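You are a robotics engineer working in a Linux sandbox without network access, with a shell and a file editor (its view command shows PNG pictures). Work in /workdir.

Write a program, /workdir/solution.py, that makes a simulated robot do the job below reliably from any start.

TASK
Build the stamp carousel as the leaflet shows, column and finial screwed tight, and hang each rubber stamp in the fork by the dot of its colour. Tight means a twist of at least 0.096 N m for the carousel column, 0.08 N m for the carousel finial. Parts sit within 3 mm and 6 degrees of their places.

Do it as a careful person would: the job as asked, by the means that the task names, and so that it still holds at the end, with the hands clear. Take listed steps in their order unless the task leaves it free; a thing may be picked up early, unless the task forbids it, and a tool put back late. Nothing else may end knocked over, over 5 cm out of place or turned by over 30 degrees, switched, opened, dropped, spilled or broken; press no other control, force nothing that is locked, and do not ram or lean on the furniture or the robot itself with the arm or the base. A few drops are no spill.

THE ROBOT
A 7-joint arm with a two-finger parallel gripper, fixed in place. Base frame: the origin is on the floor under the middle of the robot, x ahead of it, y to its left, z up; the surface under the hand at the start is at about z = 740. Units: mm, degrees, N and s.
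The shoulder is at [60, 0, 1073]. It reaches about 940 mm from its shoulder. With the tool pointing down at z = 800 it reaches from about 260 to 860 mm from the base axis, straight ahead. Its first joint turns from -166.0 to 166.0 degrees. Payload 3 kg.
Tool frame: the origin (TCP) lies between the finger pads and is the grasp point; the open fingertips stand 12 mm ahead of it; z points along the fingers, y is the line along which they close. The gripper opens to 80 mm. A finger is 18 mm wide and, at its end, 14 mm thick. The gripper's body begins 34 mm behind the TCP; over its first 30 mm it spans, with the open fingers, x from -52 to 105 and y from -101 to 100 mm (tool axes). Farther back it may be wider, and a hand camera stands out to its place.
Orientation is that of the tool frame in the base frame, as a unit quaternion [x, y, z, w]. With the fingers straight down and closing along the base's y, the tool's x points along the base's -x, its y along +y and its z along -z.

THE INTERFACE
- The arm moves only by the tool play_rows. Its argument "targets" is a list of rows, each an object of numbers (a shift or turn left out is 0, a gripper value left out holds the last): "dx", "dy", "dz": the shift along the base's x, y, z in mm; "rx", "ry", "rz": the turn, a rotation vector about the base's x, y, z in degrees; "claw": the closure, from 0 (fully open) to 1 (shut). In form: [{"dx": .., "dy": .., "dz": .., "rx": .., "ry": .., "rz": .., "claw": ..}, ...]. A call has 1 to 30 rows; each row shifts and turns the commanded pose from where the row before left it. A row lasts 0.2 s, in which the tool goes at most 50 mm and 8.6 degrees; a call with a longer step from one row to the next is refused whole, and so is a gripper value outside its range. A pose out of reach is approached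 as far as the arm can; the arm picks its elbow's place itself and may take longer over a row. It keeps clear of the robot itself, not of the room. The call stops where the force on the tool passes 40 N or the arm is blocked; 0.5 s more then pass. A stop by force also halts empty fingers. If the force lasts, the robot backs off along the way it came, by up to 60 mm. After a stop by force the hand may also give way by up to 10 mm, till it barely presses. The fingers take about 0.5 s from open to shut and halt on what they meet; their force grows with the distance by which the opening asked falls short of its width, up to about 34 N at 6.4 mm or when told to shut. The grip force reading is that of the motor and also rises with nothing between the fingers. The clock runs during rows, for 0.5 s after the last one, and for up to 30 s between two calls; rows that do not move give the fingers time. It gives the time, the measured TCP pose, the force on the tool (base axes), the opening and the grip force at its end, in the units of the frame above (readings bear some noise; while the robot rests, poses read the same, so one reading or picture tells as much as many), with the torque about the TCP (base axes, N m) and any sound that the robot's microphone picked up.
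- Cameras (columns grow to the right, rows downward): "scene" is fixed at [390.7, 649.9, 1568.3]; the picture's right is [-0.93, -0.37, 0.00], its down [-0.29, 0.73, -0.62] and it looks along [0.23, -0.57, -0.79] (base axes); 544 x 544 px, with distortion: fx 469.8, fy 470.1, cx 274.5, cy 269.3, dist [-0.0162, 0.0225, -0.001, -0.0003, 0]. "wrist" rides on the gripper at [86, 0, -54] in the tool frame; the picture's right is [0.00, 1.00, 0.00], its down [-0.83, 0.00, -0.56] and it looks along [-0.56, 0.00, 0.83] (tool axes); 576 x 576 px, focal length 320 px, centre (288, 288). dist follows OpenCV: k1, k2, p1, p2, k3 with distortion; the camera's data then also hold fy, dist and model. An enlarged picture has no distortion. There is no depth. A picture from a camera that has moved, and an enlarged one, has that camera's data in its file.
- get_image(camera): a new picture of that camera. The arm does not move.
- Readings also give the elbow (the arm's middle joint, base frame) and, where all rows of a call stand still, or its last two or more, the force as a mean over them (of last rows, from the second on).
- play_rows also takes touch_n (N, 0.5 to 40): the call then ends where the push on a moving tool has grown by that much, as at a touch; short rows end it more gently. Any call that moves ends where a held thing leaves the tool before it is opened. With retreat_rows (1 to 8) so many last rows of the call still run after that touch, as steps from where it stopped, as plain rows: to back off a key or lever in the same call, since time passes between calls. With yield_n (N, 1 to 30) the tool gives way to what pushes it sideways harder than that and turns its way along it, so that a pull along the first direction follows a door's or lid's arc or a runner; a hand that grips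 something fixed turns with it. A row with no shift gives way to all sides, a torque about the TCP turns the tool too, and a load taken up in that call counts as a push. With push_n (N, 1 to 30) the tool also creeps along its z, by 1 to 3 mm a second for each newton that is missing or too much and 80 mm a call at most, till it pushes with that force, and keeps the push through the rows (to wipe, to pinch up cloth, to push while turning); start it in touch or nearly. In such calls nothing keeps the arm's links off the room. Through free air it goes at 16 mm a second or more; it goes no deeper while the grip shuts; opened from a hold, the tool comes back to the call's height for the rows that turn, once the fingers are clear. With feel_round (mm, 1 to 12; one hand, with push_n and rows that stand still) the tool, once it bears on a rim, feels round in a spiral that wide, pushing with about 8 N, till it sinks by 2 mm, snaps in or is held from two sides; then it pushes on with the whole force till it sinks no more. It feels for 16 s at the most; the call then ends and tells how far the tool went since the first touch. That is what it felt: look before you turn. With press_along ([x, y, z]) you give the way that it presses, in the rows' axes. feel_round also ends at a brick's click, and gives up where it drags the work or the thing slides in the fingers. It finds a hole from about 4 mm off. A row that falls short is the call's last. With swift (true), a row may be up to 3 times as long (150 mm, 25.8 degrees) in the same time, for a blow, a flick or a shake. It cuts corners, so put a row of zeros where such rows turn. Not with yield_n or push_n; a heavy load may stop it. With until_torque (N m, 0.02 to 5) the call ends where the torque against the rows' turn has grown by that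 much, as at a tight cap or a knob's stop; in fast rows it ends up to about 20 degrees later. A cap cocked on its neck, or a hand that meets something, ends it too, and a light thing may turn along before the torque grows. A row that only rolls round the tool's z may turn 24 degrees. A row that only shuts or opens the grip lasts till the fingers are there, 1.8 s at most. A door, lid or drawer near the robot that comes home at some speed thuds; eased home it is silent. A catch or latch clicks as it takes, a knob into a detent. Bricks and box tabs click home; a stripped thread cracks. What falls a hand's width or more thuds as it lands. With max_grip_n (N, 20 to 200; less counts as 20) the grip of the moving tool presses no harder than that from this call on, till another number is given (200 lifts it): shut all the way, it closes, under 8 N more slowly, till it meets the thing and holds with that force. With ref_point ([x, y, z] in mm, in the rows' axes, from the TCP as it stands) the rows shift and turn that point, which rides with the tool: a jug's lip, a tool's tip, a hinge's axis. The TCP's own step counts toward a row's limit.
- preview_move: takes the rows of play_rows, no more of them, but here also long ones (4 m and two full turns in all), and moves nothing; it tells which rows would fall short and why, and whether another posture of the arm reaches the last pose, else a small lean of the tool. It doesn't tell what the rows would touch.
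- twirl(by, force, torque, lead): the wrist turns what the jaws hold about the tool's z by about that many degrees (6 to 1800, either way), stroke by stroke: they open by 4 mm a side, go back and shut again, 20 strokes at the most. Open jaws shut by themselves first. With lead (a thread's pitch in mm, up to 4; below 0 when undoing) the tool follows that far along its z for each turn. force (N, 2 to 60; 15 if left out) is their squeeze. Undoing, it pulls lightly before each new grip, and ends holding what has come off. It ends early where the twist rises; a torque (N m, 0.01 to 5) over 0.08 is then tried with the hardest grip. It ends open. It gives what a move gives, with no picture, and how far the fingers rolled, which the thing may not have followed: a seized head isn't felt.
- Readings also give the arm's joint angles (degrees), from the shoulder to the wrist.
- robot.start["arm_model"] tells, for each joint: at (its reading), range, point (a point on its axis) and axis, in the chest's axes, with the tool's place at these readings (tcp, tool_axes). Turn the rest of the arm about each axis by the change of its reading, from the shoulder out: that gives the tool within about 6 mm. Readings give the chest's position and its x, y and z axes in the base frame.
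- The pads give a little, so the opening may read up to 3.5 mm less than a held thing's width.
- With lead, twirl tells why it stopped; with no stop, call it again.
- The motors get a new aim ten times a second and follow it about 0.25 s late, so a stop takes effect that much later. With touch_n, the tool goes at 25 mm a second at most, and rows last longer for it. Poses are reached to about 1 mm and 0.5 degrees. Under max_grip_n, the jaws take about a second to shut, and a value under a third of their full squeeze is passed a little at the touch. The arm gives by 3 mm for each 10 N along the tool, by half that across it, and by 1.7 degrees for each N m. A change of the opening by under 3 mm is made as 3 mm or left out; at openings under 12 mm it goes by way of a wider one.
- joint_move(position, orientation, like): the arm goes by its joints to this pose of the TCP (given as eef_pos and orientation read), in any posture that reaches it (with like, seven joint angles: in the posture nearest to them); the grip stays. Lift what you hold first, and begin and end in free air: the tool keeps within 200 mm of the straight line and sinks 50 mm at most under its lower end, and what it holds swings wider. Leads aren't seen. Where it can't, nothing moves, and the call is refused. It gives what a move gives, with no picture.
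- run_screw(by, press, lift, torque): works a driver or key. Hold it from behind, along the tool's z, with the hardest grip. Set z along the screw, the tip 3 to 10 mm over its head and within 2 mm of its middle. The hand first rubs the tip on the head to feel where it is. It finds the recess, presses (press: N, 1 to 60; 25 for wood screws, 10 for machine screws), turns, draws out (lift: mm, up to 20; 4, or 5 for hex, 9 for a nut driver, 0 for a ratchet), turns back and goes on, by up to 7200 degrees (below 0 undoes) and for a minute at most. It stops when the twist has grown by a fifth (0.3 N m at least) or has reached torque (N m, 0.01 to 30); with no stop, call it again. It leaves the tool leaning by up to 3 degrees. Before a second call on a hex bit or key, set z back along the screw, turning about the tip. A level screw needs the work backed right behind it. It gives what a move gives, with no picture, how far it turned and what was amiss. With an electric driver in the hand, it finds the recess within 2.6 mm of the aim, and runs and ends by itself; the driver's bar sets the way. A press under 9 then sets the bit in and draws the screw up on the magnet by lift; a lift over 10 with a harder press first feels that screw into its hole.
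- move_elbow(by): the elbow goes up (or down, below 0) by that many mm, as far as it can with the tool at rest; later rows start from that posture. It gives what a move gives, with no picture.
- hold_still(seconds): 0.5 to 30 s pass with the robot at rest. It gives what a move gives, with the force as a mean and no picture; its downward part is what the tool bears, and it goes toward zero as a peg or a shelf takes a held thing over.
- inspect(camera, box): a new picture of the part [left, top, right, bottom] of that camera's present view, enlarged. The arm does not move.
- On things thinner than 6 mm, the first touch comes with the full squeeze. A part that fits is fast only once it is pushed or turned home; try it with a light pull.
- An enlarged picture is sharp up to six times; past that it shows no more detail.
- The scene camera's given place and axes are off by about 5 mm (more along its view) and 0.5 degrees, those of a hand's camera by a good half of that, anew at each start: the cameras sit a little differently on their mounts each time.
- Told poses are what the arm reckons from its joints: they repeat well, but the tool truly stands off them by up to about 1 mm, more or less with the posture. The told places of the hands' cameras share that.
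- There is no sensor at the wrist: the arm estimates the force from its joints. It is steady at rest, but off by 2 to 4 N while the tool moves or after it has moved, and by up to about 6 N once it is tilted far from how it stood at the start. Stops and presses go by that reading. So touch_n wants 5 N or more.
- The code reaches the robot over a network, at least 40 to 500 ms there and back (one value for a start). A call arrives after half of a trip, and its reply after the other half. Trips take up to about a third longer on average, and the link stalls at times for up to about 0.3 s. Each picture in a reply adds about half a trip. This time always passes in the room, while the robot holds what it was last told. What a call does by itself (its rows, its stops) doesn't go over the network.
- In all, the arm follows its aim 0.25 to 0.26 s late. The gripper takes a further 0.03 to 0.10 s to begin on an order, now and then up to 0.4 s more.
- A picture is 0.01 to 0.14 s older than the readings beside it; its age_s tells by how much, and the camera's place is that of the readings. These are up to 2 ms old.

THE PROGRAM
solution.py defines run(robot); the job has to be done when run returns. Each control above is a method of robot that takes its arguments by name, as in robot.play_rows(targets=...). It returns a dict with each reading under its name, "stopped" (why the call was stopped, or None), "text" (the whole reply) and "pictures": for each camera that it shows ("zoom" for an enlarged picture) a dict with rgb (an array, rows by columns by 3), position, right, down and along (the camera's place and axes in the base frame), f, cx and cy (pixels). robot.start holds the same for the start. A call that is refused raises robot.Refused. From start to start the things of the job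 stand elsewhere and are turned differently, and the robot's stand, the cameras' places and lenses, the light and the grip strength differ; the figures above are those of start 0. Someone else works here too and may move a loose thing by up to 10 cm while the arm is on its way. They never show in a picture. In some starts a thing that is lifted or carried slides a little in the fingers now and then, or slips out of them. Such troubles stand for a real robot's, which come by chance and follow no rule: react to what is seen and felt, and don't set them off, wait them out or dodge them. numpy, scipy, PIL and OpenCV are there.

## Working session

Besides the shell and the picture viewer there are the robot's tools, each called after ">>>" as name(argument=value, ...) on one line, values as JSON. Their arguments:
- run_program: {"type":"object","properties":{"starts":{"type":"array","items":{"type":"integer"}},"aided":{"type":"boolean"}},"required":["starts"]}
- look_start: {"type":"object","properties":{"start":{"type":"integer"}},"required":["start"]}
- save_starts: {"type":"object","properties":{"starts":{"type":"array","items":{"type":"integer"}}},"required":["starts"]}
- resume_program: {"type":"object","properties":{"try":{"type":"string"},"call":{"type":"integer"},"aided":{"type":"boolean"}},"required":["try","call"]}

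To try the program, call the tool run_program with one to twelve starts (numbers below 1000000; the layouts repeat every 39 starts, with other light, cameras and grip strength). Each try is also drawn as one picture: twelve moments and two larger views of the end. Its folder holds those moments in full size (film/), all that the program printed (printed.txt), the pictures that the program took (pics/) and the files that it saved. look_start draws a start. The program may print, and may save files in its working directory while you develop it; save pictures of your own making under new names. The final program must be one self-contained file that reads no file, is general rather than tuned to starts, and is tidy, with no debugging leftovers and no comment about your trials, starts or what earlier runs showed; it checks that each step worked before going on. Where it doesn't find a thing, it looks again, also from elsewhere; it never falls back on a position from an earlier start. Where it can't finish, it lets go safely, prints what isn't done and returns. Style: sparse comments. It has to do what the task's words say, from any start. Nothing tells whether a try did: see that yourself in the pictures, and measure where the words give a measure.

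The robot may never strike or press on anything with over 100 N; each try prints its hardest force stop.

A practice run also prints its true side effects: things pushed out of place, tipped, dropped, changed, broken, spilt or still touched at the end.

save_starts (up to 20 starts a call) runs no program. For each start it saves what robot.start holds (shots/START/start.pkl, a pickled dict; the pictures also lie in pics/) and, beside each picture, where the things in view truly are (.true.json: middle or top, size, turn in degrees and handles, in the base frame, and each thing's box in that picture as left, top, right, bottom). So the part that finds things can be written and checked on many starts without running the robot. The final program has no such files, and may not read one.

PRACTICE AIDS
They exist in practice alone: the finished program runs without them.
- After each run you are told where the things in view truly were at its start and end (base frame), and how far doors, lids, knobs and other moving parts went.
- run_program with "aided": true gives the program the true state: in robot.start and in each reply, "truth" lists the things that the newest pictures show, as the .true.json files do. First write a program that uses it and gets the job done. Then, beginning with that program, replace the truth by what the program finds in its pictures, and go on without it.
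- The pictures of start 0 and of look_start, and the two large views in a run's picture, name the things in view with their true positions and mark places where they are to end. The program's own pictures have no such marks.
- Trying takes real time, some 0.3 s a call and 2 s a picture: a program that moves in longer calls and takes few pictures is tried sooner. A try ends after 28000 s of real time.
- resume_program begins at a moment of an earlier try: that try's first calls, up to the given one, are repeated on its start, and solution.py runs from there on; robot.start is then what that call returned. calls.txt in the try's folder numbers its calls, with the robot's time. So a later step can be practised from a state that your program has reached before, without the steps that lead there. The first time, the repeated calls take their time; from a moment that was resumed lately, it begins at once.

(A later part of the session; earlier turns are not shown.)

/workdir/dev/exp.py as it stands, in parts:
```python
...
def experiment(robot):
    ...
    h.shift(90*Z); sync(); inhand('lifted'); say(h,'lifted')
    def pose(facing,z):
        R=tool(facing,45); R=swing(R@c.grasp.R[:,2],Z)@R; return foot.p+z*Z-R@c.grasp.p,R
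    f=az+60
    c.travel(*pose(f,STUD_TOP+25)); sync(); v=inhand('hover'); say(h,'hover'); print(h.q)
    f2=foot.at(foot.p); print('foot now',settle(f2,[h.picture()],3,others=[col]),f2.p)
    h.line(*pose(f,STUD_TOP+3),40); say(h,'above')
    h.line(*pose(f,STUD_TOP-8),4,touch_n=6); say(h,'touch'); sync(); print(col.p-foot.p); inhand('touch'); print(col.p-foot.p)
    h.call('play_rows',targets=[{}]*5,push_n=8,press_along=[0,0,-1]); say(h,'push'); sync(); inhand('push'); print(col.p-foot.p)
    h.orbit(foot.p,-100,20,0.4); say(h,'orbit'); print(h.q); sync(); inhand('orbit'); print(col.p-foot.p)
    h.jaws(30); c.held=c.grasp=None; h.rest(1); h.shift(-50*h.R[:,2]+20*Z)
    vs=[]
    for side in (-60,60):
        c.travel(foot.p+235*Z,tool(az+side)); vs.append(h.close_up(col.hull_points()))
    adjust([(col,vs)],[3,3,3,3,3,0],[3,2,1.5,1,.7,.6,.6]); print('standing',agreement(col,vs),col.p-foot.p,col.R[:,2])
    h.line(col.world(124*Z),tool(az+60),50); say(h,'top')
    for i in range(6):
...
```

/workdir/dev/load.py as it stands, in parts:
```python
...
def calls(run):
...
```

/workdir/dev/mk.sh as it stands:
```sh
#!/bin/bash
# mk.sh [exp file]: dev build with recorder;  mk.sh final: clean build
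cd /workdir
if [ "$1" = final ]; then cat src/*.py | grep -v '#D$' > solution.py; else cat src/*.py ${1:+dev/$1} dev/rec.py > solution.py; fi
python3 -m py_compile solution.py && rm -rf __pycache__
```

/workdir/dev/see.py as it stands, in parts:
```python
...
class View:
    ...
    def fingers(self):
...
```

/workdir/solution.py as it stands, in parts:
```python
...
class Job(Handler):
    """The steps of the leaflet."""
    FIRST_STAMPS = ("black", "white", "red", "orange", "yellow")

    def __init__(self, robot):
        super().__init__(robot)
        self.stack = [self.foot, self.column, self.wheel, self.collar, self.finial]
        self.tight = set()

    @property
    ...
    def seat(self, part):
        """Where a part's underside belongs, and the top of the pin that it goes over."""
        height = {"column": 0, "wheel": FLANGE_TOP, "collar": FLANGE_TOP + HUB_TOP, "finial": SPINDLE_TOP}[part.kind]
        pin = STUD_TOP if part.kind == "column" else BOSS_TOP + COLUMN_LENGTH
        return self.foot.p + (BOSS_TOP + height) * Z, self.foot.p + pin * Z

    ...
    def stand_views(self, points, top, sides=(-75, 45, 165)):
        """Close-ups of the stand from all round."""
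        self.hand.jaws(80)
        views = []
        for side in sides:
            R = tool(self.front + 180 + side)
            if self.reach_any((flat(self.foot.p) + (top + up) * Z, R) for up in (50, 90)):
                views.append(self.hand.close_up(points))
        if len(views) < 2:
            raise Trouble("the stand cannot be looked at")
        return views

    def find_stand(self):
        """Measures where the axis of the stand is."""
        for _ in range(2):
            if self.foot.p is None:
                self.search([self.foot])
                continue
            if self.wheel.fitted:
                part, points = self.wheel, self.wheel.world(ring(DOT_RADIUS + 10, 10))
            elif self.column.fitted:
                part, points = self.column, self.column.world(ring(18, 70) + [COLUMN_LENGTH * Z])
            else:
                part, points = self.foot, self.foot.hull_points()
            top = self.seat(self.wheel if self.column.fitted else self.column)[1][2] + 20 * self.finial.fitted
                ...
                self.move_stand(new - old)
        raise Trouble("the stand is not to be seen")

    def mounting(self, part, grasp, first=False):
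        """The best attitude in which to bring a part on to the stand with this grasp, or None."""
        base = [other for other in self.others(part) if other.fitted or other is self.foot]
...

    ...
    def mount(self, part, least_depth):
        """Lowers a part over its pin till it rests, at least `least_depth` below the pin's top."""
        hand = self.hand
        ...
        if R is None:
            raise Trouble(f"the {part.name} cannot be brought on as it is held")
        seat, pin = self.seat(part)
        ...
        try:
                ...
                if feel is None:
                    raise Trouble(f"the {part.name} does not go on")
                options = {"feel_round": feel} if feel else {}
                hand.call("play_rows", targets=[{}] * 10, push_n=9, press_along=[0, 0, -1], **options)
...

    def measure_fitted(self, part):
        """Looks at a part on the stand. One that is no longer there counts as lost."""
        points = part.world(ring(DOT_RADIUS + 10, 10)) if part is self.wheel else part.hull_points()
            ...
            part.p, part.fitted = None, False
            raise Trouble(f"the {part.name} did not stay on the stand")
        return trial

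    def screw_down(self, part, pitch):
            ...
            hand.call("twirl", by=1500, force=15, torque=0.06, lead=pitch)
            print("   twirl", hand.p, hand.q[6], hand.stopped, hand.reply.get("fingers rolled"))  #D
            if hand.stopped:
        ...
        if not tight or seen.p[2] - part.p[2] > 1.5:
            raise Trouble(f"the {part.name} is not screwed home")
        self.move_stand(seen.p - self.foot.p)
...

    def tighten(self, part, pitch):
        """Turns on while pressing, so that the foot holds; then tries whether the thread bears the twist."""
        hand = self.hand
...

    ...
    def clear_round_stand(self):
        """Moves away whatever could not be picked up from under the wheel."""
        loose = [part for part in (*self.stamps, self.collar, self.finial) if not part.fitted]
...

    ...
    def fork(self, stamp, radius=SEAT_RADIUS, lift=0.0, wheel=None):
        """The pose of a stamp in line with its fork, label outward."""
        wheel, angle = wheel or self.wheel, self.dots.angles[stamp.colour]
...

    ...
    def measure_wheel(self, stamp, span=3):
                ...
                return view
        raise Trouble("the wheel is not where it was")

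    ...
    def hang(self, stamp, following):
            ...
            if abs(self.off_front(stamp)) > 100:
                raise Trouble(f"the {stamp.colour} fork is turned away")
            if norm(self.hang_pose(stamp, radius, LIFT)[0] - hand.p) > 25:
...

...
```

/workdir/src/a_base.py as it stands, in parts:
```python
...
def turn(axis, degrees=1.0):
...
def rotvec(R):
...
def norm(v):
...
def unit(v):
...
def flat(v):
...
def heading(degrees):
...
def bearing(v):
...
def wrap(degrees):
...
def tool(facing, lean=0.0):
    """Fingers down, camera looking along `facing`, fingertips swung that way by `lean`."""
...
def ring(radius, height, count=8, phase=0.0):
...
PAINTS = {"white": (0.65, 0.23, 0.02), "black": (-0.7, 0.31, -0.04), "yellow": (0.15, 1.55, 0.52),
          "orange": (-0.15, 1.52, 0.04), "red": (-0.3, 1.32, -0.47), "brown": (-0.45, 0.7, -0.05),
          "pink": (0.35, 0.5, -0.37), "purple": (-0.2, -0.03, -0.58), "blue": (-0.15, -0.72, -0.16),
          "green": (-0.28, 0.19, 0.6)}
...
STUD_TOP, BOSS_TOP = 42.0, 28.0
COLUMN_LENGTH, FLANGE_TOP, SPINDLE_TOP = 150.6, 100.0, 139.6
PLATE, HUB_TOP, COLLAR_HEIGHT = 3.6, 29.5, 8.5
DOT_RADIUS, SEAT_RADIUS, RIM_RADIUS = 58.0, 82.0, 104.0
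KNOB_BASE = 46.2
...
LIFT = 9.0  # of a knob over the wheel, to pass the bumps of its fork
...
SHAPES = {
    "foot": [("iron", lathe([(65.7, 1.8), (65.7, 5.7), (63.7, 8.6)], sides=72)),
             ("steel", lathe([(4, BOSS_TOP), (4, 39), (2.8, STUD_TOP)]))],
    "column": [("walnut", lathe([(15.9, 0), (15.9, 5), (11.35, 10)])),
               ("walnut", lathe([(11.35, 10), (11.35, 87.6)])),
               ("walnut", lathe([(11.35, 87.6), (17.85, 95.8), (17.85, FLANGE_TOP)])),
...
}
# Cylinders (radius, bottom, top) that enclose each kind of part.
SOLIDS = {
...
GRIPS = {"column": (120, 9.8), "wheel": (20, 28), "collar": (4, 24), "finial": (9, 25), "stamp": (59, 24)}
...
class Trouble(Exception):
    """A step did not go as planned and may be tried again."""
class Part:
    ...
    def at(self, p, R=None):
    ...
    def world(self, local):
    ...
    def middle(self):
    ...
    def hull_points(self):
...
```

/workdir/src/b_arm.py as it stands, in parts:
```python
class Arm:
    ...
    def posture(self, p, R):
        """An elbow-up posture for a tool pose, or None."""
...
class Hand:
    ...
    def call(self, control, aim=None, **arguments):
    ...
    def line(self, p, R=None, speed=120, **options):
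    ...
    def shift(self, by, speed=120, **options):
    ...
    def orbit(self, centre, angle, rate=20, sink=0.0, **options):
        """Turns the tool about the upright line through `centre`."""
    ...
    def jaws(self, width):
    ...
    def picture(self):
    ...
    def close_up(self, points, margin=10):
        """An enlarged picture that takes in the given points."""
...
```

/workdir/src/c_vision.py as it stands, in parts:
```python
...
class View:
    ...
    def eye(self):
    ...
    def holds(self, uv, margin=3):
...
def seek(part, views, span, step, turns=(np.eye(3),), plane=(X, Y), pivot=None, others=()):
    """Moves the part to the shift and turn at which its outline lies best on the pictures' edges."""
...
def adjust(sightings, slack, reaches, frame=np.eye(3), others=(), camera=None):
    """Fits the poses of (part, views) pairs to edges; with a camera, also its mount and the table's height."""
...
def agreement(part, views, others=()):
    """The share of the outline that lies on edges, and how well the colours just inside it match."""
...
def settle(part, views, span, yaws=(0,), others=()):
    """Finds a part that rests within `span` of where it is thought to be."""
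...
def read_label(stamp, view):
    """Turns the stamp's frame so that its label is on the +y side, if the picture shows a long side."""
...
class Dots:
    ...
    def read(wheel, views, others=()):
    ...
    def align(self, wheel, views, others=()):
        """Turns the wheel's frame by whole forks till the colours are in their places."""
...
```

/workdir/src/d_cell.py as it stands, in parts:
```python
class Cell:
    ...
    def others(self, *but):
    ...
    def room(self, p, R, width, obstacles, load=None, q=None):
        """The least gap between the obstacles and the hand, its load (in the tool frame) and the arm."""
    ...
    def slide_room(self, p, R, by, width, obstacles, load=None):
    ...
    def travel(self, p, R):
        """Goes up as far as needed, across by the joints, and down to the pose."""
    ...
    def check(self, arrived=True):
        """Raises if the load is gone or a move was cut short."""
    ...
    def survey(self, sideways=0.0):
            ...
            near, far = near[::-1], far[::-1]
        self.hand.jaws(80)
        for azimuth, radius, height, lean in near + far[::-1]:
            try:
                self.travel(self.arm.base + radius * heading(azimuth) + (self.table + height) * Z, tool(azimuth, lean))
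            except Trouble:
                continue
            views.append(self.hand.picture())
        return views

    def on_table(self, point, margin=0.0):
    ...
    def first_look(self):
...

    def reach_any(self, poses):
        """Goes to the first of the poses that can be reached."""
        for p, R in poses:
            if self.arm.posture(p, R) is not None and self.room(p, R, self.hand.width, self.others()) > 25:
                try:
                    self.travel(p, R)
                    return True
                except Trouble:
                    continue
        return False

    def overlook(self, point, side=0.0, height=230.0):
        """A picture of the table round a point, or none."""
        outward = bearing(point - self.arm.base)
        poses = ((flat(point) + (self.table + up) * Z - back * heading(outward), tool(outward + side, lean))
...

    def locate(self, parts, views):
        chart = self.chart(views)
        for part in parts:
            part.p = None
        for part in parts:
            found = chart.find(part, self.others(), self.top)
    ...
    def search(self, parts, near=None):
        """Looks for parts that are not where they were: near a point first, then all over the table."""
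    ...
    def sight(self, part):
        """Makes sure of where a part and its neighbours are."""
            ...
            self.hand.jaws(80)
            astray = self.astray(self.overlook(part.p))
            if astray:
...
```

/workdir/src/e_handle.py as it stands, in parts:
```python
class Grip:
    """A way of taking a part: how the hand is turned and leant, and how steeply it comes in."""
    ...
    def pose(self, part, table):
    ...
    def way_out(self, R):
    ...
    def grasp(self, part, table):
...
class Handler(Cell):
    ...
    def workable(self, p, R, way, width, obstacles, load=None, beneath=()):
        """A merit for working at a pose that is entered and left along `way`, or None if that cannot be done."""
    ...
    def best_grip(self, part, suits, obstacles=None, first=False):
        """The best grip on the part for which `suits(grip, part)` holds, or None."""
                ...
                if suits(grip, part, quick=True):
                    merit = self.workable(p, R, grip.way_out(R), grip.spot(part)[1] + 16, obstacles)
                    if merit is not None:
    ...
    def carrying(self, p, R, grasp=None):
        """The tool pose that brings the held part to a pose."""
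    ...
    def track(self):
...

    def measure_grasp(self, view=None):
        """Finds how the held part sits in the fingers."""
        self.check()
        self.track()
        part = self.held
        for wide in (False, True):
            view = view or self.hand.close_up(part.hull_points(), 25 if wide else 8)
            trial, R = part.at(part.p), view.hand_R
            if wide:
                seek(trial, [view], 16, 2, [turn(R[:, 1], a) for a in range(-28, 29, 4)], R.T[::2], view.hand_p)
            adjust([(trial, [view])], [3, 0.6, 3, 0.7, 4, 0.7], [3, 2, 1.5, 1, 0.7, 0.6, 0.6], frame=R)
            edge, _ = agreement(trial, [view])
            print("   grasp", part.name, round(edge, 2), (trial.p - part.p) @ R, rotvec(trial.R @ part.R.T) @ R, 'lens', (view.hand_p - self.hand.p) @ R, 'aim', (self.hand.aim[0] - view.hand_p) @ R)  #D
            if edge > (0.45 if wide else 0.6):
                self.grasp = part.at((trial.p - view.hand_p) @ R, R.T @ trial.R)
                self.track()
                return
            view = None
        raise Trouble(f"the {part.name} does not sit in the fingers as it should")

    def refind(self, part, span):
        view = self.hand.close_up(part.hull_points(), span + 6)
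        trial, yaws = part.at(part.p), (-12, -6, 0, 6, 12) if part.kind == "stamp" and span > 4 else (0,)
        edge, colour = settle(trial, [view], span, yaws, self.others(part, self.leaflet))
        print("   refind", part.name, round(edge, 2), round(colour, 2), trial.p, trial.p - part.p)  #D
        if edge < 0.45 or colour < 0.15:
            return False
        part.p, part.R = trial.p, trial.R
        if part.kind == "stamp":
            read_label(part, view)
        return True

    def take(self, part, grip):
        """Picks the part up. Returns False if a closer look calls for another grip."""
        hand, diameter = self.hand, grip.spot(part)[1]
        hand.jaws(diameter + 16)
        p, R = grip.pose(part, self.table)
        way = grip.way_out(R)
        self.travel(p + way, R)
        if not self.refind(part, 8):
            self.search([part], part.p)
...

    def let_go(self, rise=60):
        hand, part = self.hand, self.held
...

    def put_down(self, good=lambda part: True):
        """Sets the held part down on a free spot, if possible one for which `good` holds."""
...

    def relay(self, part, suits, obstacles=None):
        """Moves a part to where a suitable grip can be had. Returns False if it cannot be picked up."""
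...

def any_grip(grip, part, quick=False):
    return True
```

```bash
cd /workdir && python3 - <<'E'
def sub(path, old, new, count=1):
    s=open(path).read()
    assert old in s, (path, old)
    open(path,'w').write(s.replace(old,new,count))
def cut(path, a, b, new):
    s=open(path).read()
    i=s.index(a); j=s.index(b,i) if b else len(s)
    open(path,'w').write(s[:i]+new+s[j:])

a='src/a_base.py'
sub(a,'''# Cylinders (radius''','''SHAPES["knob"] = SHAPES["stamp"][-1:]
# Cylinders (radius''')

d='src/d_cell.py'
sub(d,'''        self.hand.jaws(80)
        for azimuth, radius, height, lean in near + far[::-1]:
            try:
                self.travel(self.arm.base + radius * heading(azimuth) + (self.table + height) * Z, tool(azimuth, lean))
            except Trouble:
                continue
            views.append(self.hand.picture())
        return views
''','''        for azimuth, radius, height, lean in near + far[::-1]:
            p = self.arm.base + radius * heading(azimuth) + (self.table + height) * Z
            if self.reach_any([(p, tool(azimuth, lean))]):
                views.append(self.hand.picture())
        return views
''')
cut(d,'    def reach_any','    def overlook','''    def reach_any(self, poses):
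        """Goes to the first of the poses that can be reached, and takes empty fingers out of the camera's way."""
        for p, R in poses:
            if self.arm.posture(p, R) is not None and self.room(p, R, 80, self.others()) > 25:
                try:
                    self.travel(p, R)
                except Trouble:
                    continue
                if not self.held and self.hand.width < 75:
                    self.hand.jaws(80)
                return True
        return False

''')
sub(d,'''        self.hand.jaws(80)
        for part in parts:
            part.p = None
        views = []''','''        for part in parts:
            part.p = None
        views = []''')
sub(d,'''            self.hand.jaws(80)
            astray = self.astray''','''            astray = self.astray''')

e='src/e_handle.py'
sub(e,"merit = self.workable(p, R, grip.way_out(R), grip.spot(part)[1] + 16, obstacles)","merit = self.workable(p, R, grip.way_out(R), grip.spot(part)[1] + 16, obstacles, beneath=[part])")
cut(e,'    def measure_grasp','    def let_go','''    def measure_grasp(self, view=None):
        """Finds how the held part sits in the fingers."""
        self.check()
        self.track()
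        hand, part = self.hand, self.held
        for wide in (False, True):
            view = view or hand.close_up(part.hull_points(), 25 if wide else 8)
            trial, R = part.at(part.p), view.hand_R
            if wide:
                seek(trial, [view], 16, 2, [turn(R[:, 1], a) for a in range(-28, 29, 4)], R.T[::2], view.hand_p)
            adjust([(trial, [view])], [3, 0.6, 3, 0.7, 4, 0.7], [3, 2, 1.5, 1, 0.7, 0.6, 0.6], frame=R)
            edge, _ = agreement(trial, [view])
            print("   grasp", part.name, round(edge, 2), (trial.p - part.p) @ R, rotvec(trial.R @ part.R.T) @ R)  #D
            if edge > (0.45 if wide else 0.6):
                self.grasp = part.at((trial.p - hand.p) @ hand.R, hand.R.T @ trial.R)
                self.track()
                return view
            view = None
        raise Trouble(f"the {part.name} does not sit in the fingers as it should")

    def refind(self, part, span, least=0.45):
        """Takes a close look at a part. Returns the picture, or None if the part is not within `span`."""
        view = self.hand.close_up(part.hull_points(), span + 6)
        trial, yaws = part.at(part.p), (-12, -6, 0, 6, 12) if part.kind == "stamp" and span > 4 else (0,)
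        edge, colour = settle(trial, [view], span, yaws, self.others(part, self.leaflet))
        print("   refind", part.name, round(edge, 2), round(colour, 2), trial.p, trial.p - part.p)  #D
        if edge < least or colour < least / 3:
            return None
        part.p, part.R = trial.p, trial.R
        return view

    def take(self, part, grip):
        """Picks the part up. Returns False if a closer look calls for another grip."""
        hand, (height, diameter) = self.hand, grip.spot(part)
        hand.jaws(diameter + 16)
        p, R = grip.pose(part, self.table)
        way = grip.way_out(R)
        self.travel(p + way, R)
        view = self.refind(part, 8)
        if not view:
            self.search([part], part.p)
            return False
        if part.kind == "stamp" and not part.label_known:
            read_label(part, view)
        p, new_R = grip.pose(part, self.table)
        if norm(rotvec(new_R @ R.T)) > 30 or self.workable(p, new_R, way, hand.width, self.others(part)) is None:
            return False
        self.close_on(part, grip, way)
        self.check(hand.shift(6 * Z, 20) and hand.shift(way, 60))
        view = self.measure_grasp()
        # The fingers centre what they hold, so a sideways offset is the camera's.
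        self.camera.mount[0] -= np.clip((part.world(height * Z) - view.hand_p) @ view.hand_R[:, 1], -1, 1)
        return True

    def close_on(self, part, grip, way):
        """Comes down on a part against `way` and shuts the fingers on it."""
        hand, opening, (height, diameter) = self.hand, self.hand.width, grip.spot(part)
        p, R = grip.pose(part, self.table)
        self.check(hand.line(p + 0.4 * way, R, 70))
        reached = hand.line(p, R, 25, touch_n=12) and self.refind(part, 3, 0.3)
        if reached:
            p, R = grip.pose(part, self.table)
            reached = norm(p - hand.aim[0]) < 1.2 or (hand.line(p, R, 20) and self.refind(part, 3, 0.3))
        if reached:
            hand.jaws(0)
        if not reached or not diameter - 4 < hand.width < diameter + 2:
            hand.jaws(opening)
            hand.shift(way, 60)
            raise Trouble(f"the fingers did not close on the {part.name}")
        self.held, self.grasp = part, part.at((part.p - hand.p) @ hand.R, hand.R.T @ part.R)
        self.grasp.p -= self.grasp.world(height * Z)[1] * Y

''')
cut(e,'    def relay','def any_grip','''    def relay(self, part, good=bool):
        """Moves a part to a place for which `good` holds. Returns False if it cannot be picked up."""
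        grip = self.best_grip(part, any_grip)
        if grip and self.take(part, grip):
            self.put_down(good)
        return grip is not None

    def pull_plan(self, obstacles):
        """How to draw a far wheel nearer by its plate: the tool's pose and the shift, or None."""
        wheel, inward = self.wheel, self.arm.base - flat(self.wheel.p)
        for side, lean in itertools.product((0, -20, 20, -40, 40), (0, -15, -30, -45)):
            by = np.clip(norm(inward) - 830, 40, 110) * heading(bearing(inward) + side)
            spot = max(wheel.world(ring(84, PLATE, 10)), key=lambda point: point @ by)
            R = tool(bearing(spot - wheel.p), lean)
            p = spot - R @ [-9 * (lean < 0), 0, 12]
            load = self.load(wheel.at((wheel.p - p) @ R, R.T @ wheel.R))
            if (self.workable(p, R, 70 * Z, 0, obstacles) is not None
                    and self.slide_room(p, R, by, 0, obstacles, load) > 10):
                return p, R, by
        return None

    def pull_wheel(self):
        """Draws the wheel nearer with the fingertips pressed on it. Returns False if there is no way to."""
        hand, plan = self.hand, self.pull_plan(self.others(self.wheel))
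        if plan is None:
            return False
        p, R, by = plan
        hand.jaws(0)
        self.travel(p + 70 * Z, R)
        self.check(hand.line(p + 20 * Z, R, 70))
        hand.line(p - 3 * Z, R, 15, touch_n=7)
        count = int(norm(by) / 5)
        rows = [{}] * 4 + [{"dx": by[0] / count, "dy": by[1] / count}] * count
        hand.call("play_rows", targets=rows, push_n=12, press_along=[0, 0, -1])
        print("   pulled", by, hand.p - p, hand.force, hand.stopped)  #D
        self.check(hand.shift(80 * Z, 60))
        self.search([self.wheel], self.wheel.p + by)
        return True

    def fetch(self, part, suits):
        """Picks a part up with a grip that suits, moving it or its neighbours first if need be."""
        def handy(moved):
            return self.best_grip(moved, suits if moved.upright or part.kind != "stamp" else any_grip, first=True)

        for _ in range(7):
            self.sight(part)
            grip = self.best_grip(part, suits)
            print("   fetch", part.name, part.p, part.upright, grip and vars(grip))  #D
            if grip:
                if self.take(part, grip):
                    return
            elif not self.relay(part, handy) and not (part is self.wheel and self.pull_wheel()):
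                self.make_room(part)
        raise Trouble(f"no good grip on the {part.name} was found")

    def make_room(self, part):
        """Moves away a neighbour that keeps the hand from the part."""
        def free(obstacles):
            return (self.best_grip(part, any_grip, obstacles, first=True)
                    or (part is self.wheel and self.pull_plan(obstacles)))

        loose = self.others(part, self.leaflet, *self.assembly)
        nearest = sorted(loose, key=lambda other: norm(other.middle - part.middle))[:4]
        for group in (group for count in (1, 2, 3, 4) for group in itertools.combinations(nearest, count)):
            rest = self.others(part, *group)
            if free(rest) and any(self.relay(other, lambda moved: free(rest + [moved])) for other in group):
                return
        raise Trouble(f"the {part.name} cannot be got at")

    def release(self):
        """Sets a held part down, right where it is if there is no better way."""
        try:
            self.put_down()
        except Trouble:
            if self.held:
                self.track()
                self.hand.shift((self.table - 3 - self.held.hull_points()[:, 2].min()) * Z, 25, touch_n=7)
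                self.let_go()


''')
sub(e,"    def put_down(self, good=lambda part: True):","    def put_down(self, good=bool):")
E
cat > src/f_job.py <<'E'


class Job(Handler):
    """The steps of the leaflet."""
    FIRST_STAMPS = ("black", "white", "red", "orange", "yellow")

    def __init__(self, robot):
        super().__init__(robot)
        self.home = self.hand.aim
        self.undone = {part.name for part in (self.column, self.wheel, self.collar, self.finial, *self.stamps)}

    @property
    def front(self):
        return bearing(self.arm.base - self.foot.p)

    @property
    def hung(self):
        return [stamp for stamp in self.stamps if stamp.fitted]

    # The stand

    def seat(self, part):
        """Where a part's underside belongs, and the top of the pin that it goes over."""
        height = {"column": 0, "wheel": FLANGE_TOP, "collar": FLANGE_TOP + HUB_TOP, "finial": SPINDLE_TOP}[part.kind]
        pin = STUD_TOP if part.kind == "column" else BOSS_TOP + COLUMN_LENGTH
        return self.foot.p + (BOSS_TOP + height) * Z, self.foot.p + pin * Z

    def centre_stand(self, seen):
        """Brings all of the assembly into line with a part of it that was seen."""
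        if seen.kind == "wheel":
            self.wheel.p, self.wheel.R = seen.p, seen.R
        for part in self.assembly:
            if part.kind == "stamp":
                part.p, part.R = self.fork(part)
            else:
                part.p = flat(seen.p) + part.p[2] * Z

    def stand_views(self, points):
        """Close-ups of the stand from all round."""
        top = max(max(part.hull_points()[:, 2].max() for part in self.assembly), self.table + 82)
        views = []
        for side in (-75, 45, 165):
            R = tool(self.front + 180 + side)
            if self.reach_any((flat(self.foot.p) + (top + up) * Z, R) for up in (50, 90)):
                views.append(self.hand.close_up(points))
        if len(views) < 2:
            raise Trouble("the stand cannot be looked at")
        return views

    def look_at(self, part, span=6, tip=0.2):
        """The pose of a part of the stand, or None if it is not within `span` of its place."""
        points = {"wheel": ring(DOT_RADIUS + 10, 10), "column": ring(18, 50) + [COLUMN_LENGTH * Z]}.get(part.kind)
        views, trial = self.stand_views(part.world(points) if points else part.hull_points()), part.at(part.p)
        above = [other for other in self.assembly if other.middle[2] > part.middle[2] or other.kind == "stamp"]
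        yaws = range(-15, 19, 3) if part is self.wheel else (0,)
        seek(trial, views, span, span / 6, [turn(Z, yaw) for yaw in yaws], others=above)
        adjust([(trial, views)], [3, 3, 4, tip, tip, 8], [4, 3, 2, 1.5, 1, 0.7, 0.6, 0.6], others=above)
        edge, _ = agreement(trial, views, above)
        print("   look", part.name, round(edge, 2), trial.p, trial.p - part.p, trial.R[:, 2])  #D
        if edge < 0.45:
            return None
        if part is self.wheel:
            self.dots.align(trial, views, above)
        return trial

    def seek_foot(self):
        old = self.foot.p
        self.search([self.foot], old)
        if self.foot.p is None:
            self.foot.p = old
            raise Trouble("the foot is not to be seen")
        self.centre_stand(self.foot)

    def find_stand(self):
        """Measures where the axis of the stand is."""
        part = self.wheel if self.wheel.fitted else self.column if self.column.fitted else self.foot
        for span in (8, 24):
            if self.foot.p is None or (span > 8 and part is not self.wheel):
                self.seek_foot()
            seen = self.look_at(part, span, 1 if part is self.wheel else 0.1)
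            if seen:
                return self.centre_stand(seen)
        raise Trouble("the stand is not to be seen")

    def measure_fitted(self, part):
        """Looks at a part on the stand. One that is no longer there counts as lost."""
        seen = self.look_at(part, 5, 3) or self.look_at(part, 10, 6)
        if not seen:
            part.p, part.fitted = None, False
            raise Trouble(f"the {part.name} did not stay on the stand")
        return seen

    def mounting(self, part, grasp, first=False):
        """The best attitude in which to bring a part on to the stand with this grasp, or None."""
        obstacles, load, best = self.others(part, *self.assembly), self.load(grasp), (-np.inf, None)
        for yaw in range(0, 360, 12):
            p, R = self.carrying(self.seat(part)[0], turn(Z, yaw), grasp)
            merit = None if R[2, 2] > -0.5 else self.workable(p, R, 75 * Z, 40, obstacles, load, self.assembly)
            if merit is not None:
                merit -= abs(wrap(bearing(R[:, 1]) + 90 - self.front)) / 40
                if part.kind == "wheel":
                    merit -= abs(wrap(yaw + self.dots.angles[self.FIRST_STAMPS[0]] - self.front)) / 15
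                best = max(best, (merit, yaw), key=lambda item: item[0])
                if first:
                    break
        return None if best[1] is None else turn(Z, best[1])

    def suits_mounting(self, grip, part, quick=False):
        if quick:
            return part.upright or (grip.spin == 0 and grip.lean < -30)
        return self.mounting(part, grip.grasp(part, self.table), first=True) is not None

    def mount(self, part, least_depth):
        """Lowers a part over its pin till it rests, at least `least_depth` below the pin's top."""
        hand = self.hand
        self.find_stand()
        self.fetch(part, self.suits_mounting)
        R = self.mounting(part, self.grasp)
        if R is None:
            raise Trouble(f"the {part.name} cannot be brought on as it is held")
        self.travel(*self.carrying(self.seat(part)[1] + 25 * Z, R))
        self.measure_grasp()
        if self.wheel.fitted:
            self.measure_wheel(part, 8)
        elif part is self.column:
            edge, _ = settle(self.foot.at(self.foot.p), [hand.picture()], 3, others=[part])
            print("   foot", round(edge, 2))  #D
            if edge < 0.3:
                self.seek_foot()
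                raise Trouble("the foot has been moved")
        seat, pin = self.seat(part)
        for above, speed in ((4, 30), (3, 10)):
            self.check(hand.line(*self.carrying(pin + above * Z, R), speed))
            self.measure_grasp()
        try:
            hand.line(*self.carrying(seat - 6 * Z, R), 8, touch_n=7)
            for feel in (0, 4, None):
                self.measure_grasp()
                print("   mount", part.name, part.p - pin, hand.force, (hand.stopped or "")[:60])  #D
                if part.p[2] < seat[2] - 4:
                    raise Trouble(f"the {part.name} missed its pin")
                if pin[2] - part.p[2] >= least_depth and norm(flat(part.p - pin)) < 3:
                    break
                if feel is None:
                    raise Trouble(f"the {part.name} does not go on")
                options = {"feel_round": feel} if feel else {}
                hand.call("play_rows", targets=[{}] * 10, push_n=9, press_along=[0, 0, -1], **options)
        except Trouble:
            hand.shift((pin[2] - seat[2] + 30) * Z, 30)
            raise
        self.let_go()
        part.p, part.R, part.fitted = flat(pin) + max(part.p[2], seat[2]) * Z, R, True

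    def screw_down(self, part, pitch):
        hand = self.hand
        seen = self.measure_fitted(part)
        self.centre_stand(seen)
        height, diameter = GRIPS[part.kind]
        spot, R = seen.world((height + 5) * Z), tool(self.front + 180 + 120)
        hand.jaws(diameter + 18)
        self.travel(spot + 45 * Z, R)
        if hand.line(spot, R, 25, touch_n=12):
            hand.jaws(0)
        tight = False
        if diameter - 4 < hand.width < diameter + 2:
            hand.line(flat(self.foot.p) + spot[2] * Z, R, 10)
            for _ in range(6):
                hand.call("twirl", by=1500, force=15, torque=0.06, lead=pitch)
                print("   twirl", hand.p, hand.q[6], hand.stopped, hand.reply.get("fingers rolled"))  #D
                tight = hand.stopped and self.tighten(pitch)
                if tight:
                    break
        hand.jaws(diameter + 18)
        self.check(hand.shift(60 * Z, 60))
        if tight:
            part.p = self.seat(part)[0]
        seen = self.measure_fitted(part)
        if not tight or seen.p[2] - part.p[2] > 1.5:
            raise Trouble(f"the {part.name} is not screwed home")

    def tighten(self, pitch):
        """Turns on while pressing, so that the foot holds; then tries whether the thread bears the twist."""
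        hand = self.hand
        back = min(hand.q[6] + 120, 160)
        self.check(hand.line(hand.aim[0], turn(Z, back) @ hand.aim[1]))
        hand.jaws(0)
        hand.call("play_rows", targets=[{}] * 4, push_n=10)
        hand.call("play_rows", targets=[{"rz": -2}] * 20, push_n=10, until_torque=0.3)
        print("   press", hand.p, hand.q[6], (hand.stopped or "")[:60])  #D
        hand.jaws(hand.width + 10)
        hand.call("twirl", by=90, force=15, torque=0.12, lead=pitch)
        print("   proof", hand.p, hand.q[6], hand.stopped, hand.reply.get("fingers rolled"))  #D
        return "twist" in (hand.stopped or "") and abs(hand.reply["fingers rolled"]) < 40

    def fit_screwed(self, part, least_depth, pitch):
        if not part.fitted:
            self.mount(part, least_depth)
        self.screw_down(part, pitch)

    def fit_slipped_on(self, part):
        if not part.fitted:
            if part is self.wheel:
                self.clear_round_stand()
            seat, pin = self.seat(part)
            self.mount(part, pin[2] - seat[2] - 2.5)
        seen = self.measure_fitted(part)
        self.centre_stand(seen)
        if seen.p[2] - self.seat(part)[0][2] > 2.5:
            top = seen.hull_points()[:, 2].max()
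            self.hand.jaws(15)
            self.travel(flat(seen.p) + (top + 60) * Z, tool(self.front + 180))
            self.hand.shift(-(top + 48 - self.seat(part)[0][2] - 2 * (seen.middle - seen.p)[2]) * Z, 20, touch_n=10)
            self.hand.shift(70 * Z, 60)
            raise Trouble(f"the {part.name} had not slid all the way down")

    def clear_round_stand(self):
        """Moves away whatever could not be picked up from under the wheel."""
        coming = [self.wheel.at(self.seat(self.wheel)[0] - drop * Z, np.eye(3)) for drop in (-25, -12, 0, 20, 42)]
        for part in (*self.stamps, self.collar, self.finial):
            for _ in range(3):
                if part.p is None or norm(flat(part.p - self.foot.p)) > 260:
                    break
                if self.best_grip(part, plain_grip, self.others(part, self.wheel) + coming, first=True):
                    break
                self.sight(part)
                self.relay(part)

    # The stamps

    def fork(self, stamp, radius=SEAT_RADIUS, lift=0.0):
        """The pose of a stamp in line with its fork, label outward."""
        wheel, angle = self.wheel, self.dots.angles[stamp.colour]
        return wheel.world(radius * heading(angle) + (PLATE - KNOB_BASE + lift) * Z), wheel.R @ turn(Z, angle - 90)

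    def off_front(self, stamp):
        return wrap(bearing(self.fork(stamp)[1][:, 1]) - self.front)

    def measure_wheel(self, part, span=3):
        """Finds the mounted wheel in a picture that also shows the given part."""
        wheel = self.wheel
        if self.held:
            self.check()
            self.track()
        view = self.hand.close_up(np.vstack([wheel.world(ring(DOT_RADIUS + 6, PLATE)), part.hull_points()]), 5)
        if self.held and part.kind == "stamp":
            self.measure_grasp(view)
        above = [other for other in (self.collar, self.finial, *self.stamps) if other.fitted or other is self.held]
        for wide in (span > 3, True):
            trial = wheel.at(wheel.p)
            if wide:
                seek(trial, [view], 8, 2, [turn(Z, yaw) for yaw in range(-18, 19, 2)], others=above)
            adjust([(trial, [view])], [2, 2, 1, 1, 1, 8], [3, 2, 1.5, 1, 0.7, 0.6, 0.6], others=above)
            edge, _ = agreement(trial, [view], above)
            print("   wheel", round(edge, 2), trial.p - wheel.p, rotvec(trial.R @ wheel.R.T), trial.R[:, 2])  #D
            if edge > 0.55:
                self.dots.align(trial, [view], above)
                self.centre_stand(trial)
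                return view
        raise Trouble("the wheel is not where it was")

    def suits_hanging(self, grip, stamp, quick=False):
        spin = abs(grip.spin) if stamp.label_known else min(abs(grip.spin), 180 - abs(grip.spin))
        return stamp.upright and spin <= 30 and -15 < grip.lean <= 0

    def hang_pose(self, stamp, radius, lift):
        return self.carrying(*self.fork(stamp, radius, lift))

    def bring_in(self, stamp, following):
        """Fetches a stamp and slides it into its fork, then turns the wheel by it for the one that follows."""
        hand = self.hand
        self.fetch(stamp, self.suits_hanging)
        self.travel(*self.hang_pose(stamp, 145, LIFT))
        for radius in (145, 120):
            self.measure_wheel(stamp, 8 if radius > 130 else 3)
            if abs(self.off_front(stamp)) > 115:
                raise Trouble(f"the {stamp.colour} fork is turned away")
            if norm(self.hang_pose(stamp, radius, LIFT)[0] - hand.p) > 25:
                self.travel(*self.hang_pose(stamp, 145, LIFT))
            self.check(hand.line(*self.hang_pose(stamp, 120 if radius > 130 else 114, LIFT), 30))
        here = self.off_front(stamp)
        self.seat_stamp(stamp, np.clip(here + wrap(18 - self.off_front(following)), -70, 70) - here if following else 0)

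    def seat_stamp(self, stamp, angle):
        """Moves the held stamp to the end of its fork and leaves it there, having turned the wheel by `angle`."""
        hand = self.hand
        try:
            self.check(hand.line(*self.hang_pose(stamp, 88, LIFT), 20, touch_n=8))
            if abs(angle) > 3:
                self.check(hand.orbit(self.wheel.p, angle))
                self.centre_stand(self.wheel.at(self.wheel.p, turn(Z, angle) @ self.wheel.R))
            self.measure_wheel(stamp)
            self.check(hand.line(*self.hang_pose(stamp, SEAT_RADIUS, 5), 15))
            self.check(hand.line(*self.hang_pose(stamp, SEAT_RADIUS, 0.2), 10))
        except Trouble:
            if self.held:
                hand.shift(55 * unit(flat(hand.p - self.wheel.p)), 25, touch_n=15)
            raise
        self.let_go(50)
        stamp.fitted = True
        stamp.p, stamp.R = self.fork(stamp)

    def seat_again(self, stamp, angle=0.0):
        """Takes hold of a stamp that hangs, turns the wheel by it and seats it anew."""
        grip = Grip(0, 0)
        self.hand.jaws(34)
        p, R = grip.pose(stamp, self.table)
        self.travel(p + 50 * Z, R)
        seen = self.find_hung(stamp)
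        stamp.p, stamp.R = seen.p, turn(Z, bearing(seen.R[:, 0]))
        self.close_on(stamp, grip, 50 * Z)
        stamp.fitted = False
        self.check(self.hand.shift(LIFT * Z, 15))
        self.measure_grasp()
        self.seat_stamp(stamp, angle)

    def find_hung(self, stamp):
        """The pose of a stamp in its fork, seen from above it. One that is not there counts as lost."""
        view = self.measure_wheel(stamp, 8)
        for span in (0, 18):
            trial = stamp.at(stamp.p)
            if span:
                seek(trial, [view], span, 1.5, [turn(Z, yaw) for yaw in range(-40, 41, 8)])
            adjust([(trial, [view])], [3, 3, 1, 3, 3, 6], [3, 2, 1.5, 1, 0.7, 0.6], frame=stamp.R)
            edge, colour = agreement(trial, [view])
            print("   hung", stamp.name, round(edge, 2), round(colour, 2), (trial.world(KNOB_BASE * Z) - stamp.world(KNOB_BASE * Z)) @ stamp.R, rotvec(stamp.R.T @ trial.R))  #D
            if edge > (0.4 if span else 0.55) and colour > 0.1:
                return trial
        stamp.p, stamp.fitted, stamp.label_known = None, False, False
        raise Trouble(f"the {stamp.name} is not in its fork")

    def bring_round(self, stamp):
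        """Turns the wheel, by stamps that hang in it, till this stamp's fork is on the near side."""
        for _ in range(3):
            off = self.off_front(stamp)
            turns = [(end - self.off_front(other), other) for other in self.hung for end in range(-70, 71, 10)
                     if abs(self.off_front(other)) < 110]
            if abs(off) > 95 and turns:
                angle, handle = min(turns, key=lambda item: abs(wrap(off + item[0])) + abs(item[0]) / 10)
                self.seat_again(handle, angle)

    def hang(self, stamp, following=None):
        self.bring_round(stamp)
        if stamp.fitted:
            self.seat_again(stamp)
        else:
            self.bring_in(stamp, following)
        seen = self.find_hung(stamp)
        off = (seen.world(KNOB_BASE * Z) - stamp.world(KNOB_BASE * Z)) @ stamp.R
        if off[1] > 1.8 or norm(rotvec(stamp.R.T @ seen.R)) > 4.5:
            raise Trouble(f"the {stamp.name} is not well seated")

    def hang_all(self, first, later):
        waiting = list(first)
        while waiting:
            stamp = min(waiting, key=lambda other: abs(self.off_front(other) - 10))
            waiting.remove(stamp)
            following = min(waiting or later, default=None,
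                            key=lambda other: abs(wrap(self.off_front(other) - self.off_front(stamp) - 5)))
            self.attempt(stamp, self.hang, following)

    def review(self):
        """Looks over the whole wheel and marks the stamps that are not in their places as undone."""
        views = self.stand_views(self.wheel.world(ring(RIM_RADIUS, 20)))
        above, seen = [self.collar, self.finial, *self.hung], self.wheel.at(self.wheel.p)
        seek(seen, views, 6, 2, [turn(Z, yaw) for yaw in range(-18, 19, 2)], others=above)
        adjust([(seen, views)], [2, 2, 1, 1, 1, 8], [3, 2, 1.5, 1, 0.7, 0.6, 0.6], others=above)
        self.dots.align(seen, views, above)
        self.centre_stand(seen)
        for stamp in self.stamps:
            knob = Part("knob", stamp.colour).at(*self.fork(stamp))
            edge, _ = settle(knob, views, 3, others=[other for other in above if other is not stamp])
            off = (knob.p - self.fork(stamp)[0]) @ knob.R
            print("   review", stamp.name, round(edge, 2), round(_, 2), off)  #D
            if not stamp.fitted or edge < 0.4 or off[1] > 2:
                self.undone.add(stamp.name)

    # The whole job

    def persist(self, step, *arguments):
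        """Tries a step a few times. Returns whether it worked."""
        for _ in range(5):
            try:
                if self.held:
                    self.put_down()
                step(*arguments)
                return True
            except Exception as trouble:
                print("Trying again:", trouble)
                if not isinstance(trouble, Trouble): import traceback; print(traceback.format_exc())  #D
        return False

    def attempt(self, part, step, *arguments):
        print(f"   == {part.name} at", self.hand.reply["time_s"])  #D
        if self.persist(step, part, *arguments):
            self.undone.discard(part.name)
        return part.name not in self.undone

    def build(self):
        if not (self.persist(self.first_look)
                and self.attempt(self.column, self.fit_screwed, 5, 1.25)
                and self.attempt(self.wheel, self.fit_slipped_on)
                and self.attempt(self.collar, self.fit_slipped_on)
                and self.attempt(self.finial, self.fit_screwed, 2, 1.0)):
            return
        first = [stamp for stamp in self.stamps if stamp.colour in self.FIRST_STAMPS]
        later = [stamp for stamp in self.stamps if stamp not in first]
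        self.hang_all(first, later)
        self.hang_all(later, [])
        for _ in range(2):
            self.persist(self.review)
            again = [stamp for stamp in first + later if stamp.name in self.undone]
            if not again:
                return
            self.hang_all(again, [])

    def withdraw(self):
        try:
            if self.held:
                self.release()
            self.travel(*self.home)
        except Trouble:
            if not self.held:
                self.hand.shift(80 * Z)


def run(robot):
    job = Job(robot)
    job.build()
    job.withdraw()
    print("Not done: " + ", ".join(sorted(job.undone)) if job.undone else "The carousel is built and all stamps hang.")
E
cat >> src/e_handle.py <<'E'


def plain_grip(grip, part, quick=False):
    return not grip.slant and grip.lean > -45
E
grep -n "Here\|truth" dev/exp.py | head -3; python3 - <<'E'
import json
t=json.load(open('/workdir/shots/0/pics/000_scene.true.json'))
print([ (k if k!='things' else [x['name'] for x in v]) for k,v in t.items()])
print(t['things'][0])
E
```

```text
4:    r=h.reply; print(tag,h.p,'F',h.force,'T',r['wrist_torque'],'w',h.width,'|',h.stopped,{k:v for k,v in r.items() if k not in ('stopped','text','time_s','eef_pos','orientation','wrist_force','wrist_torque','width','finger_force','joint angles','elbow','chest position','chest axes','truth','pictures') and 'joints allow' not in k})
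['time_s', ['carousel wheel', 'brass collar', 'red rubber stamp', 'orange rubber stamp', 'yellow rubber stamp', 'green rubber stamp', 'blue rubber stamp', 'purple rubber stamp', 'pink rubber stamp', 'brown rubber stamp', 'black rubber stamp', 'white rubber stamp', 'carousel column', 'carousel finial', 'carousel foot']]
{'name': 'carousel wheel', 'centre': [728.0, 353.0, 755.0], 'size': [208.0, 206.0, 30.0], 'yaw': -93.0, 'tilt': 0, 'foot_top_z': [740.0, 770.0], 'box': [108, 321, 219, 423]}
```

```bash
cd /workdir && python3 - <<'E'
def sub(path, old, new, count=1):
    s=open(path).read()
    assert old in s, (path, old)
    open(path,'w').write(s.replace(old,new,count))
def cut(path, a, b, new):
    s=open(path).read()
    i=s.index(a); j=s.index(b,i) if b else len(s)
    open(path,'w').write(s[:i]+new+s[j:])
f='src/f_job.py'
cut(f,'    def mount(self','    def screw_down','''    def mount(self, part, least_depth):
        """Fetches a part and leaves it resting on its pin, at least `least_depth` below the pin's top."""
        self.find_stand()
        self.fetch(part, self.suits_mounting)
        R = self.mounting(part, self.grasp)
        if R is None:
            raise Trouble(f"the {part.name} cannot be brought on as it is held")
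        self.travel(*self.carrying(self.seat(part)[1] + 25 * Z, R))
        self.measure_grasp()
        if self.wheel.fitted:
            self.measure_wheel(part, 8)
        elif part is self.column:
            edge, _ = settle(self.foot.at(self.foot.p), [self.hand.picture()], 3, others=[part])
            print("   foot", round(edge, 2))  #D
            if edge < 0.3:
                self.seek_foot()
                raise Trouble("the foot has been moved")
        seat, pin = self.seat(part)
        try:
            self.lower(part, R, least_depth)
        except Trouble:
            self.hand.shift((pin[2] - seat[2] + 30) * Z, 30)
            if not self.held:  # it may have fallen into place
                part.p, part.R, part.fitted = seat, R, True
            raise
        self.let_go()
        part.p, part.R, part.fitted = flat(pin) + max(part.p[2], seat[2]) * Z, R, True

    def lower(self, part, R, least_depth):
        hand, (seat, pin) = self.hand, self.seat(part)
        self.check(hand.line(*self.carrying(pin + 4 * Z, R), 30))
        self.measure_grasp()
        self.check(hand.line(*self.carrying(pin + 3 * Z, R), 10))
        hand.line(*self.carrying(seat - 6 * Z, R), 8, touch_n=7)
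        for options in ({}, {"feel_round": 4}, None):
            self.measure_grasp()
            print("   mount", part.name, part.p - pin, hand.force, (hand.stopped or "")[:60])  #D
            if part.p[2] < seat[2] - 4:
                break
            if pin[2] - part.p[2] >= least_depth and norm(flat(part.p - pin)) < 3:
                return
            if options is not None:
                hand.call("play_rows", targets=[{}] * 10, push_n=9, press_along=[0, 0, -1], **options)
        raise Trouble(f"the {part.name} does not go on its pin")

''')
sub(f,'''        if seen.p[2] - self.seat(part)[0][2] > 2.5:
            top = seen.hull_points()[:, 2].max()
            self.hand.jaws(15)
            self.travel(flat(seen.p) + (top + 60) * Z, tool(self.front + 180))
            self.hand.shift(-(top + 48 - self.seat(part)[0][2] - 2 * (seen.middle - seen.p)[2]) * Z, 20, touch_n=10)
''','''        high = seen.p[2] - self.seat(part)[0][2]
        if high > 2.5:
            self.hand.jaws(15)
            self.travel(2 * seen.middle - seen.p + 60 * Z, tool(self.front + 180))
            self.hand.shift(-(50 + high) * Z, 20, touch_n=10)
''')
sub(f,'''                hand.shift(55 * unit(flat(hand.p - self.wheel.p)), 25, touch_n=15)
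            raise
''','''                hand.shift(55 * unit(flat(hand.p - self.wheel.p)), 25, touch_n=15)
            else:  # it may have fallen into its fork
                (stamp.p, stamp.R), stamp.fitted = self.fork(stamp), True
                hand.shift(50 * Z, 60)
            raise
''')
E
cat > dev/rec.py <<'E'


import builtins
_log = open('log.txt', 'w')
_calls = []


def print(*words):
    builtins.print(f'[{len(_calls)}]', *words, file=_log, flush=True)
    if not str(words[0]).startswith('   '):
        builtins.print(f'[{len(_calls)}]', *[str(w)[:130] for w in words])


class Recorder:
    def __init__(self, robot):
        self.robot, self.start, self.Refused = robot, robot.start, robot.Refused
        self.truth = {t['name']: t for t in robot.start.get('truth', [])}
        self.out = open('calls.pkl', 'wb')
        self.put(('start', {}, robot.start))

    def put(self, item):
        import pickle
        name, kw, r = item
        if isinstance(r, dict):
            r = dict(r)
            if name != 'start':
                r['pictures'] = {c: {k: v for k, v in p.items() if k != 'rgb'} for c, p in r['pictures'].items()}
                _calls.append(name)
        else:
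            _calls.append(name)
        pickle.dump((name, kw, r), self.out); self.out.flush()

    def __getattr__(self, name):
        def call(**kw):
            if 'inject' in globals():
                inject(self, name, kw)
            try:
                r = getattr(self.robot, name)(**kw)
            except self.robot.Refused as e:
                self.put((name, kw, str(e))); print('   refused', name, e); raise
            self.put((name, kw, r))
            for t in r.get('truth', []): self.truth[t['name']] = t
            for k in r:
                if 'sound' in k or 'hear' in k: print('SOUND', k, r[k])
            return r
        return call


def verdict(T):
    c = np.array(T['carousel finial']['centre'])
    print('V', ' '.join(f"{k.split()[1][:3]} {T[k]['centre'][2]:.0f}/{np.hypot(*(np.array(T[k]['centre']) - c)[:2]):.0f}" for k in
                        ('carousel column', 'carousel wheel', 'brass collar', 'carousel finial') if k in T))
    rows = []
    for colour in PAINTS:
        t = T[colour + ' rubber stamp']; d = np.array(t['centre']) - c
        rows.append((np.hypot(*d[:2]), t['centre'][2], wrap(t['yaw'] - 90 - bearing(d)), t['tilt'], (bearing(d) - T['carousel wheel']['yaw']) % 360 / 36))
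    rows = np.array(rows)
    print('V r %.1f..%.1f z %d..%d yaw %.0f..%.0f tilt %d' % (*rows[:, 0][[rows[:, 0].argmin(), rows[:, 0].argmax()]], rows[:, 1].min(), rows[:, 1].max(), rows[:, 2].min(), rows[:, 2].max(), rows[:, 3].max()),
          'forks', ' '.join('%.1f' % v for v in rows[:, 4]))
    print('   radii', rows[:, 0], rows[:, 2])


np.set_printoptions(precision=2, suppress=True, linewidth=200)
_run = globals().get('run')


def run(robot):
    import time
    rec, t0 = Recorder(robot), time.process_time()
    try:
        (globals().get('experiment') or _run)(rec)
        if rec.truth:
            rec.get_image(camera='scene')
            verdict(rec.truth)
    finally:
        rec.out.close()
        print('cpu', round(time.process_time() - t0), 'calls', len(_calls))
E
cat > dev/exp.py <<'E'


def experiment(robot):
    job = Job(robot)
    job.first_look()
    print('wheel', job.wheel.p, norm(flat(job.wheel.p - job.arm.base)))
    g = job.best_grip(job.wheel, any_grip); print('grip', g and vars(g))
    for _ in range(2):
        print('plan', job.pull_plan(job.others(job.wheel)))
        job.pull_wheel()
        print('wheel', job.wheel.p, norm(flat(job.wheel.p - job.arm.base)), job.hand.reply['time_s'])
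    far = max(job.stamps, key=lambda s: norm(flat(s.p - job.arm.base)))
    print('far', far.name, norm(flat(far.p - job.arm.base)))
    job.fetch(far, job.suits_hanging)
    job.put_down()
E
dev/mk.sh exp.py; python3 - <<'E'
exec(open('/workdir/dev/load.py').read())
ks=set()
for run in ('013_start0','013_start37','008_start0'):
  try:
    for n,kw,r in calls(run):
        if isinstance(r,dict): ks|=set(r)
  except Exception as e: print(e)
print(ks)
E
```

```text
[Errno 2] No such file or directory: '/workdir/runs/008_start0/calls.pkl'
{'4.11 times; it has an f, cx and cy of its own', '2.22 times; it has an f, cx and cy of its own', 'wrist_torque', 'strokes', '1.58 times; it has an f, cx and cy of its own', '4.50 times; it has an f, cx and cy of its own', 'joint angles', 'fingers rolled', 'wrist_force', '2.88 times; it has an f, cx and cy of its own', '2.32 times; it has an f, cx and cy of its own', '1.92 times; it has an f, cx and cy of its own', '1.81 times; it has an f, cx and cy of its own', 'eef_pos', '2.09 times; it has an f, cx and cy of its own', '1.77 times; it has an f, cx and cy of its own', '1.89 times; it has an f, cx and cy of its own', '2.91 times; it has an f, cx and cy of its own', '1.76 times; it has an f, cx and cy of its own', '1.95 times; it has an f, cx and cy of its own', '1.85 times; it has an f, cx and cy of its own', '4.57 times; it has an f, cx and cy of its own', '3.24 times; it has an f, cx and cy of its own', '1.66 times; it has an f, cx and cy of its own', '3.31 times; it has an f, cx and cy of its own', '1.97 times; it has an f, cx and cy of its own', 'chest axes', 'time_s', '1.87 times; it has an f, cx and cy of its own', 'stopped in row 14', 'stopped in row 10', 'text', 'stopped in row 12', '1.79 times; it has an f, cx and cy of its own',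 '2.64 times; it has an f, cx and cy of its own', 'stopped in row 15', '2.07 times; it has an f, cx and cy of its own', '4.36 times; it has an f, cx and cy of its own', '2.25 times; it has an f, cx and cy of its own', 'arm_model', '2.30 times; it has an f, cx and cy of its own', '2.69 times; it has an f, cx and cy of its own', '2.23 times; it has an f, cx and cy of its own', '1.96 times; it has an f, cx and cy of its own', '3.10 times; it has an f, cx and cy of its own', '1.33 times; it has an f, cx and cy of its own', 'stopped', '1.65 times; it has an f, cx and cy of its own', '3.06 times; it has an f, cx and cy of its own', '1.88 times; it has an f, cx and cy of its own', '1.93 times; it has an f, cx and cy of its own', '1.15 times; it has an f, cx and cy of its own', 'the tool went since the first touch', '2.12 times; it has an f, cx and cy of its own', '3.89 times; it has an f, cx and cy of its own', '4.72 times; it has an f, cx and cy of its own', 'taken', '3.00 times; it has an f, cx and cy of its own', '1.80 times; it has an f, cx and cy of its own', 'orientation', 'chest position', '3.13 times; it has an f, cx and cy of its own', 'stopped in row 6', '2.74 times; it has an f, cx and cy of its own', '2.82 times; it has an f, cx and cy of its own', "joints allow a turn about the tool's z of", '4.17 times; it has an f, cx and cy of its own', '1.86 times; it has an f, cx and cy of its own', '2.27 times; it has an f, cx and cy of its own', '1.82 times; it has an f, cx and cy of its own', '2.80 times; it has an f, cx and cy of its own', '2.50 times; it has an f, cx and cy of its own', '2.17 times; it has an f, cx and cy of its own', '5.14 times; it has an f, cx and cy of its own', '3.20 times; it has an f, cx and cy of its own', 'mean force', '1.83 times; it has an f, cx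 and cy of its own', 'width', '1.99 times; it has an f, cx and cy of its own', 'stopped in row 9', '4.64 times; it has an f, cx and cy of its own', '3.84 times; it has an f, cx and cy of its own', 'pictures', '2.72 times; it has an f, cx and cy of its own', '3.16 times; it has an f, cx and cy of its own', 'finger_force', '2.85 times; it has an f, cx and cy of its own', '2.10 times; it has an f, cx and cy of its own', 'elbow', '3.43 times; it has an f, cx and cy of its own', '3.27 times; it has an f, cx and cy of its own', '2.67 times; it has an f, cx and cy of its own', '4.43 times; it has an f, cx and cy of its own', '2.20 times; it has an f, cx and cy of its own'}
```

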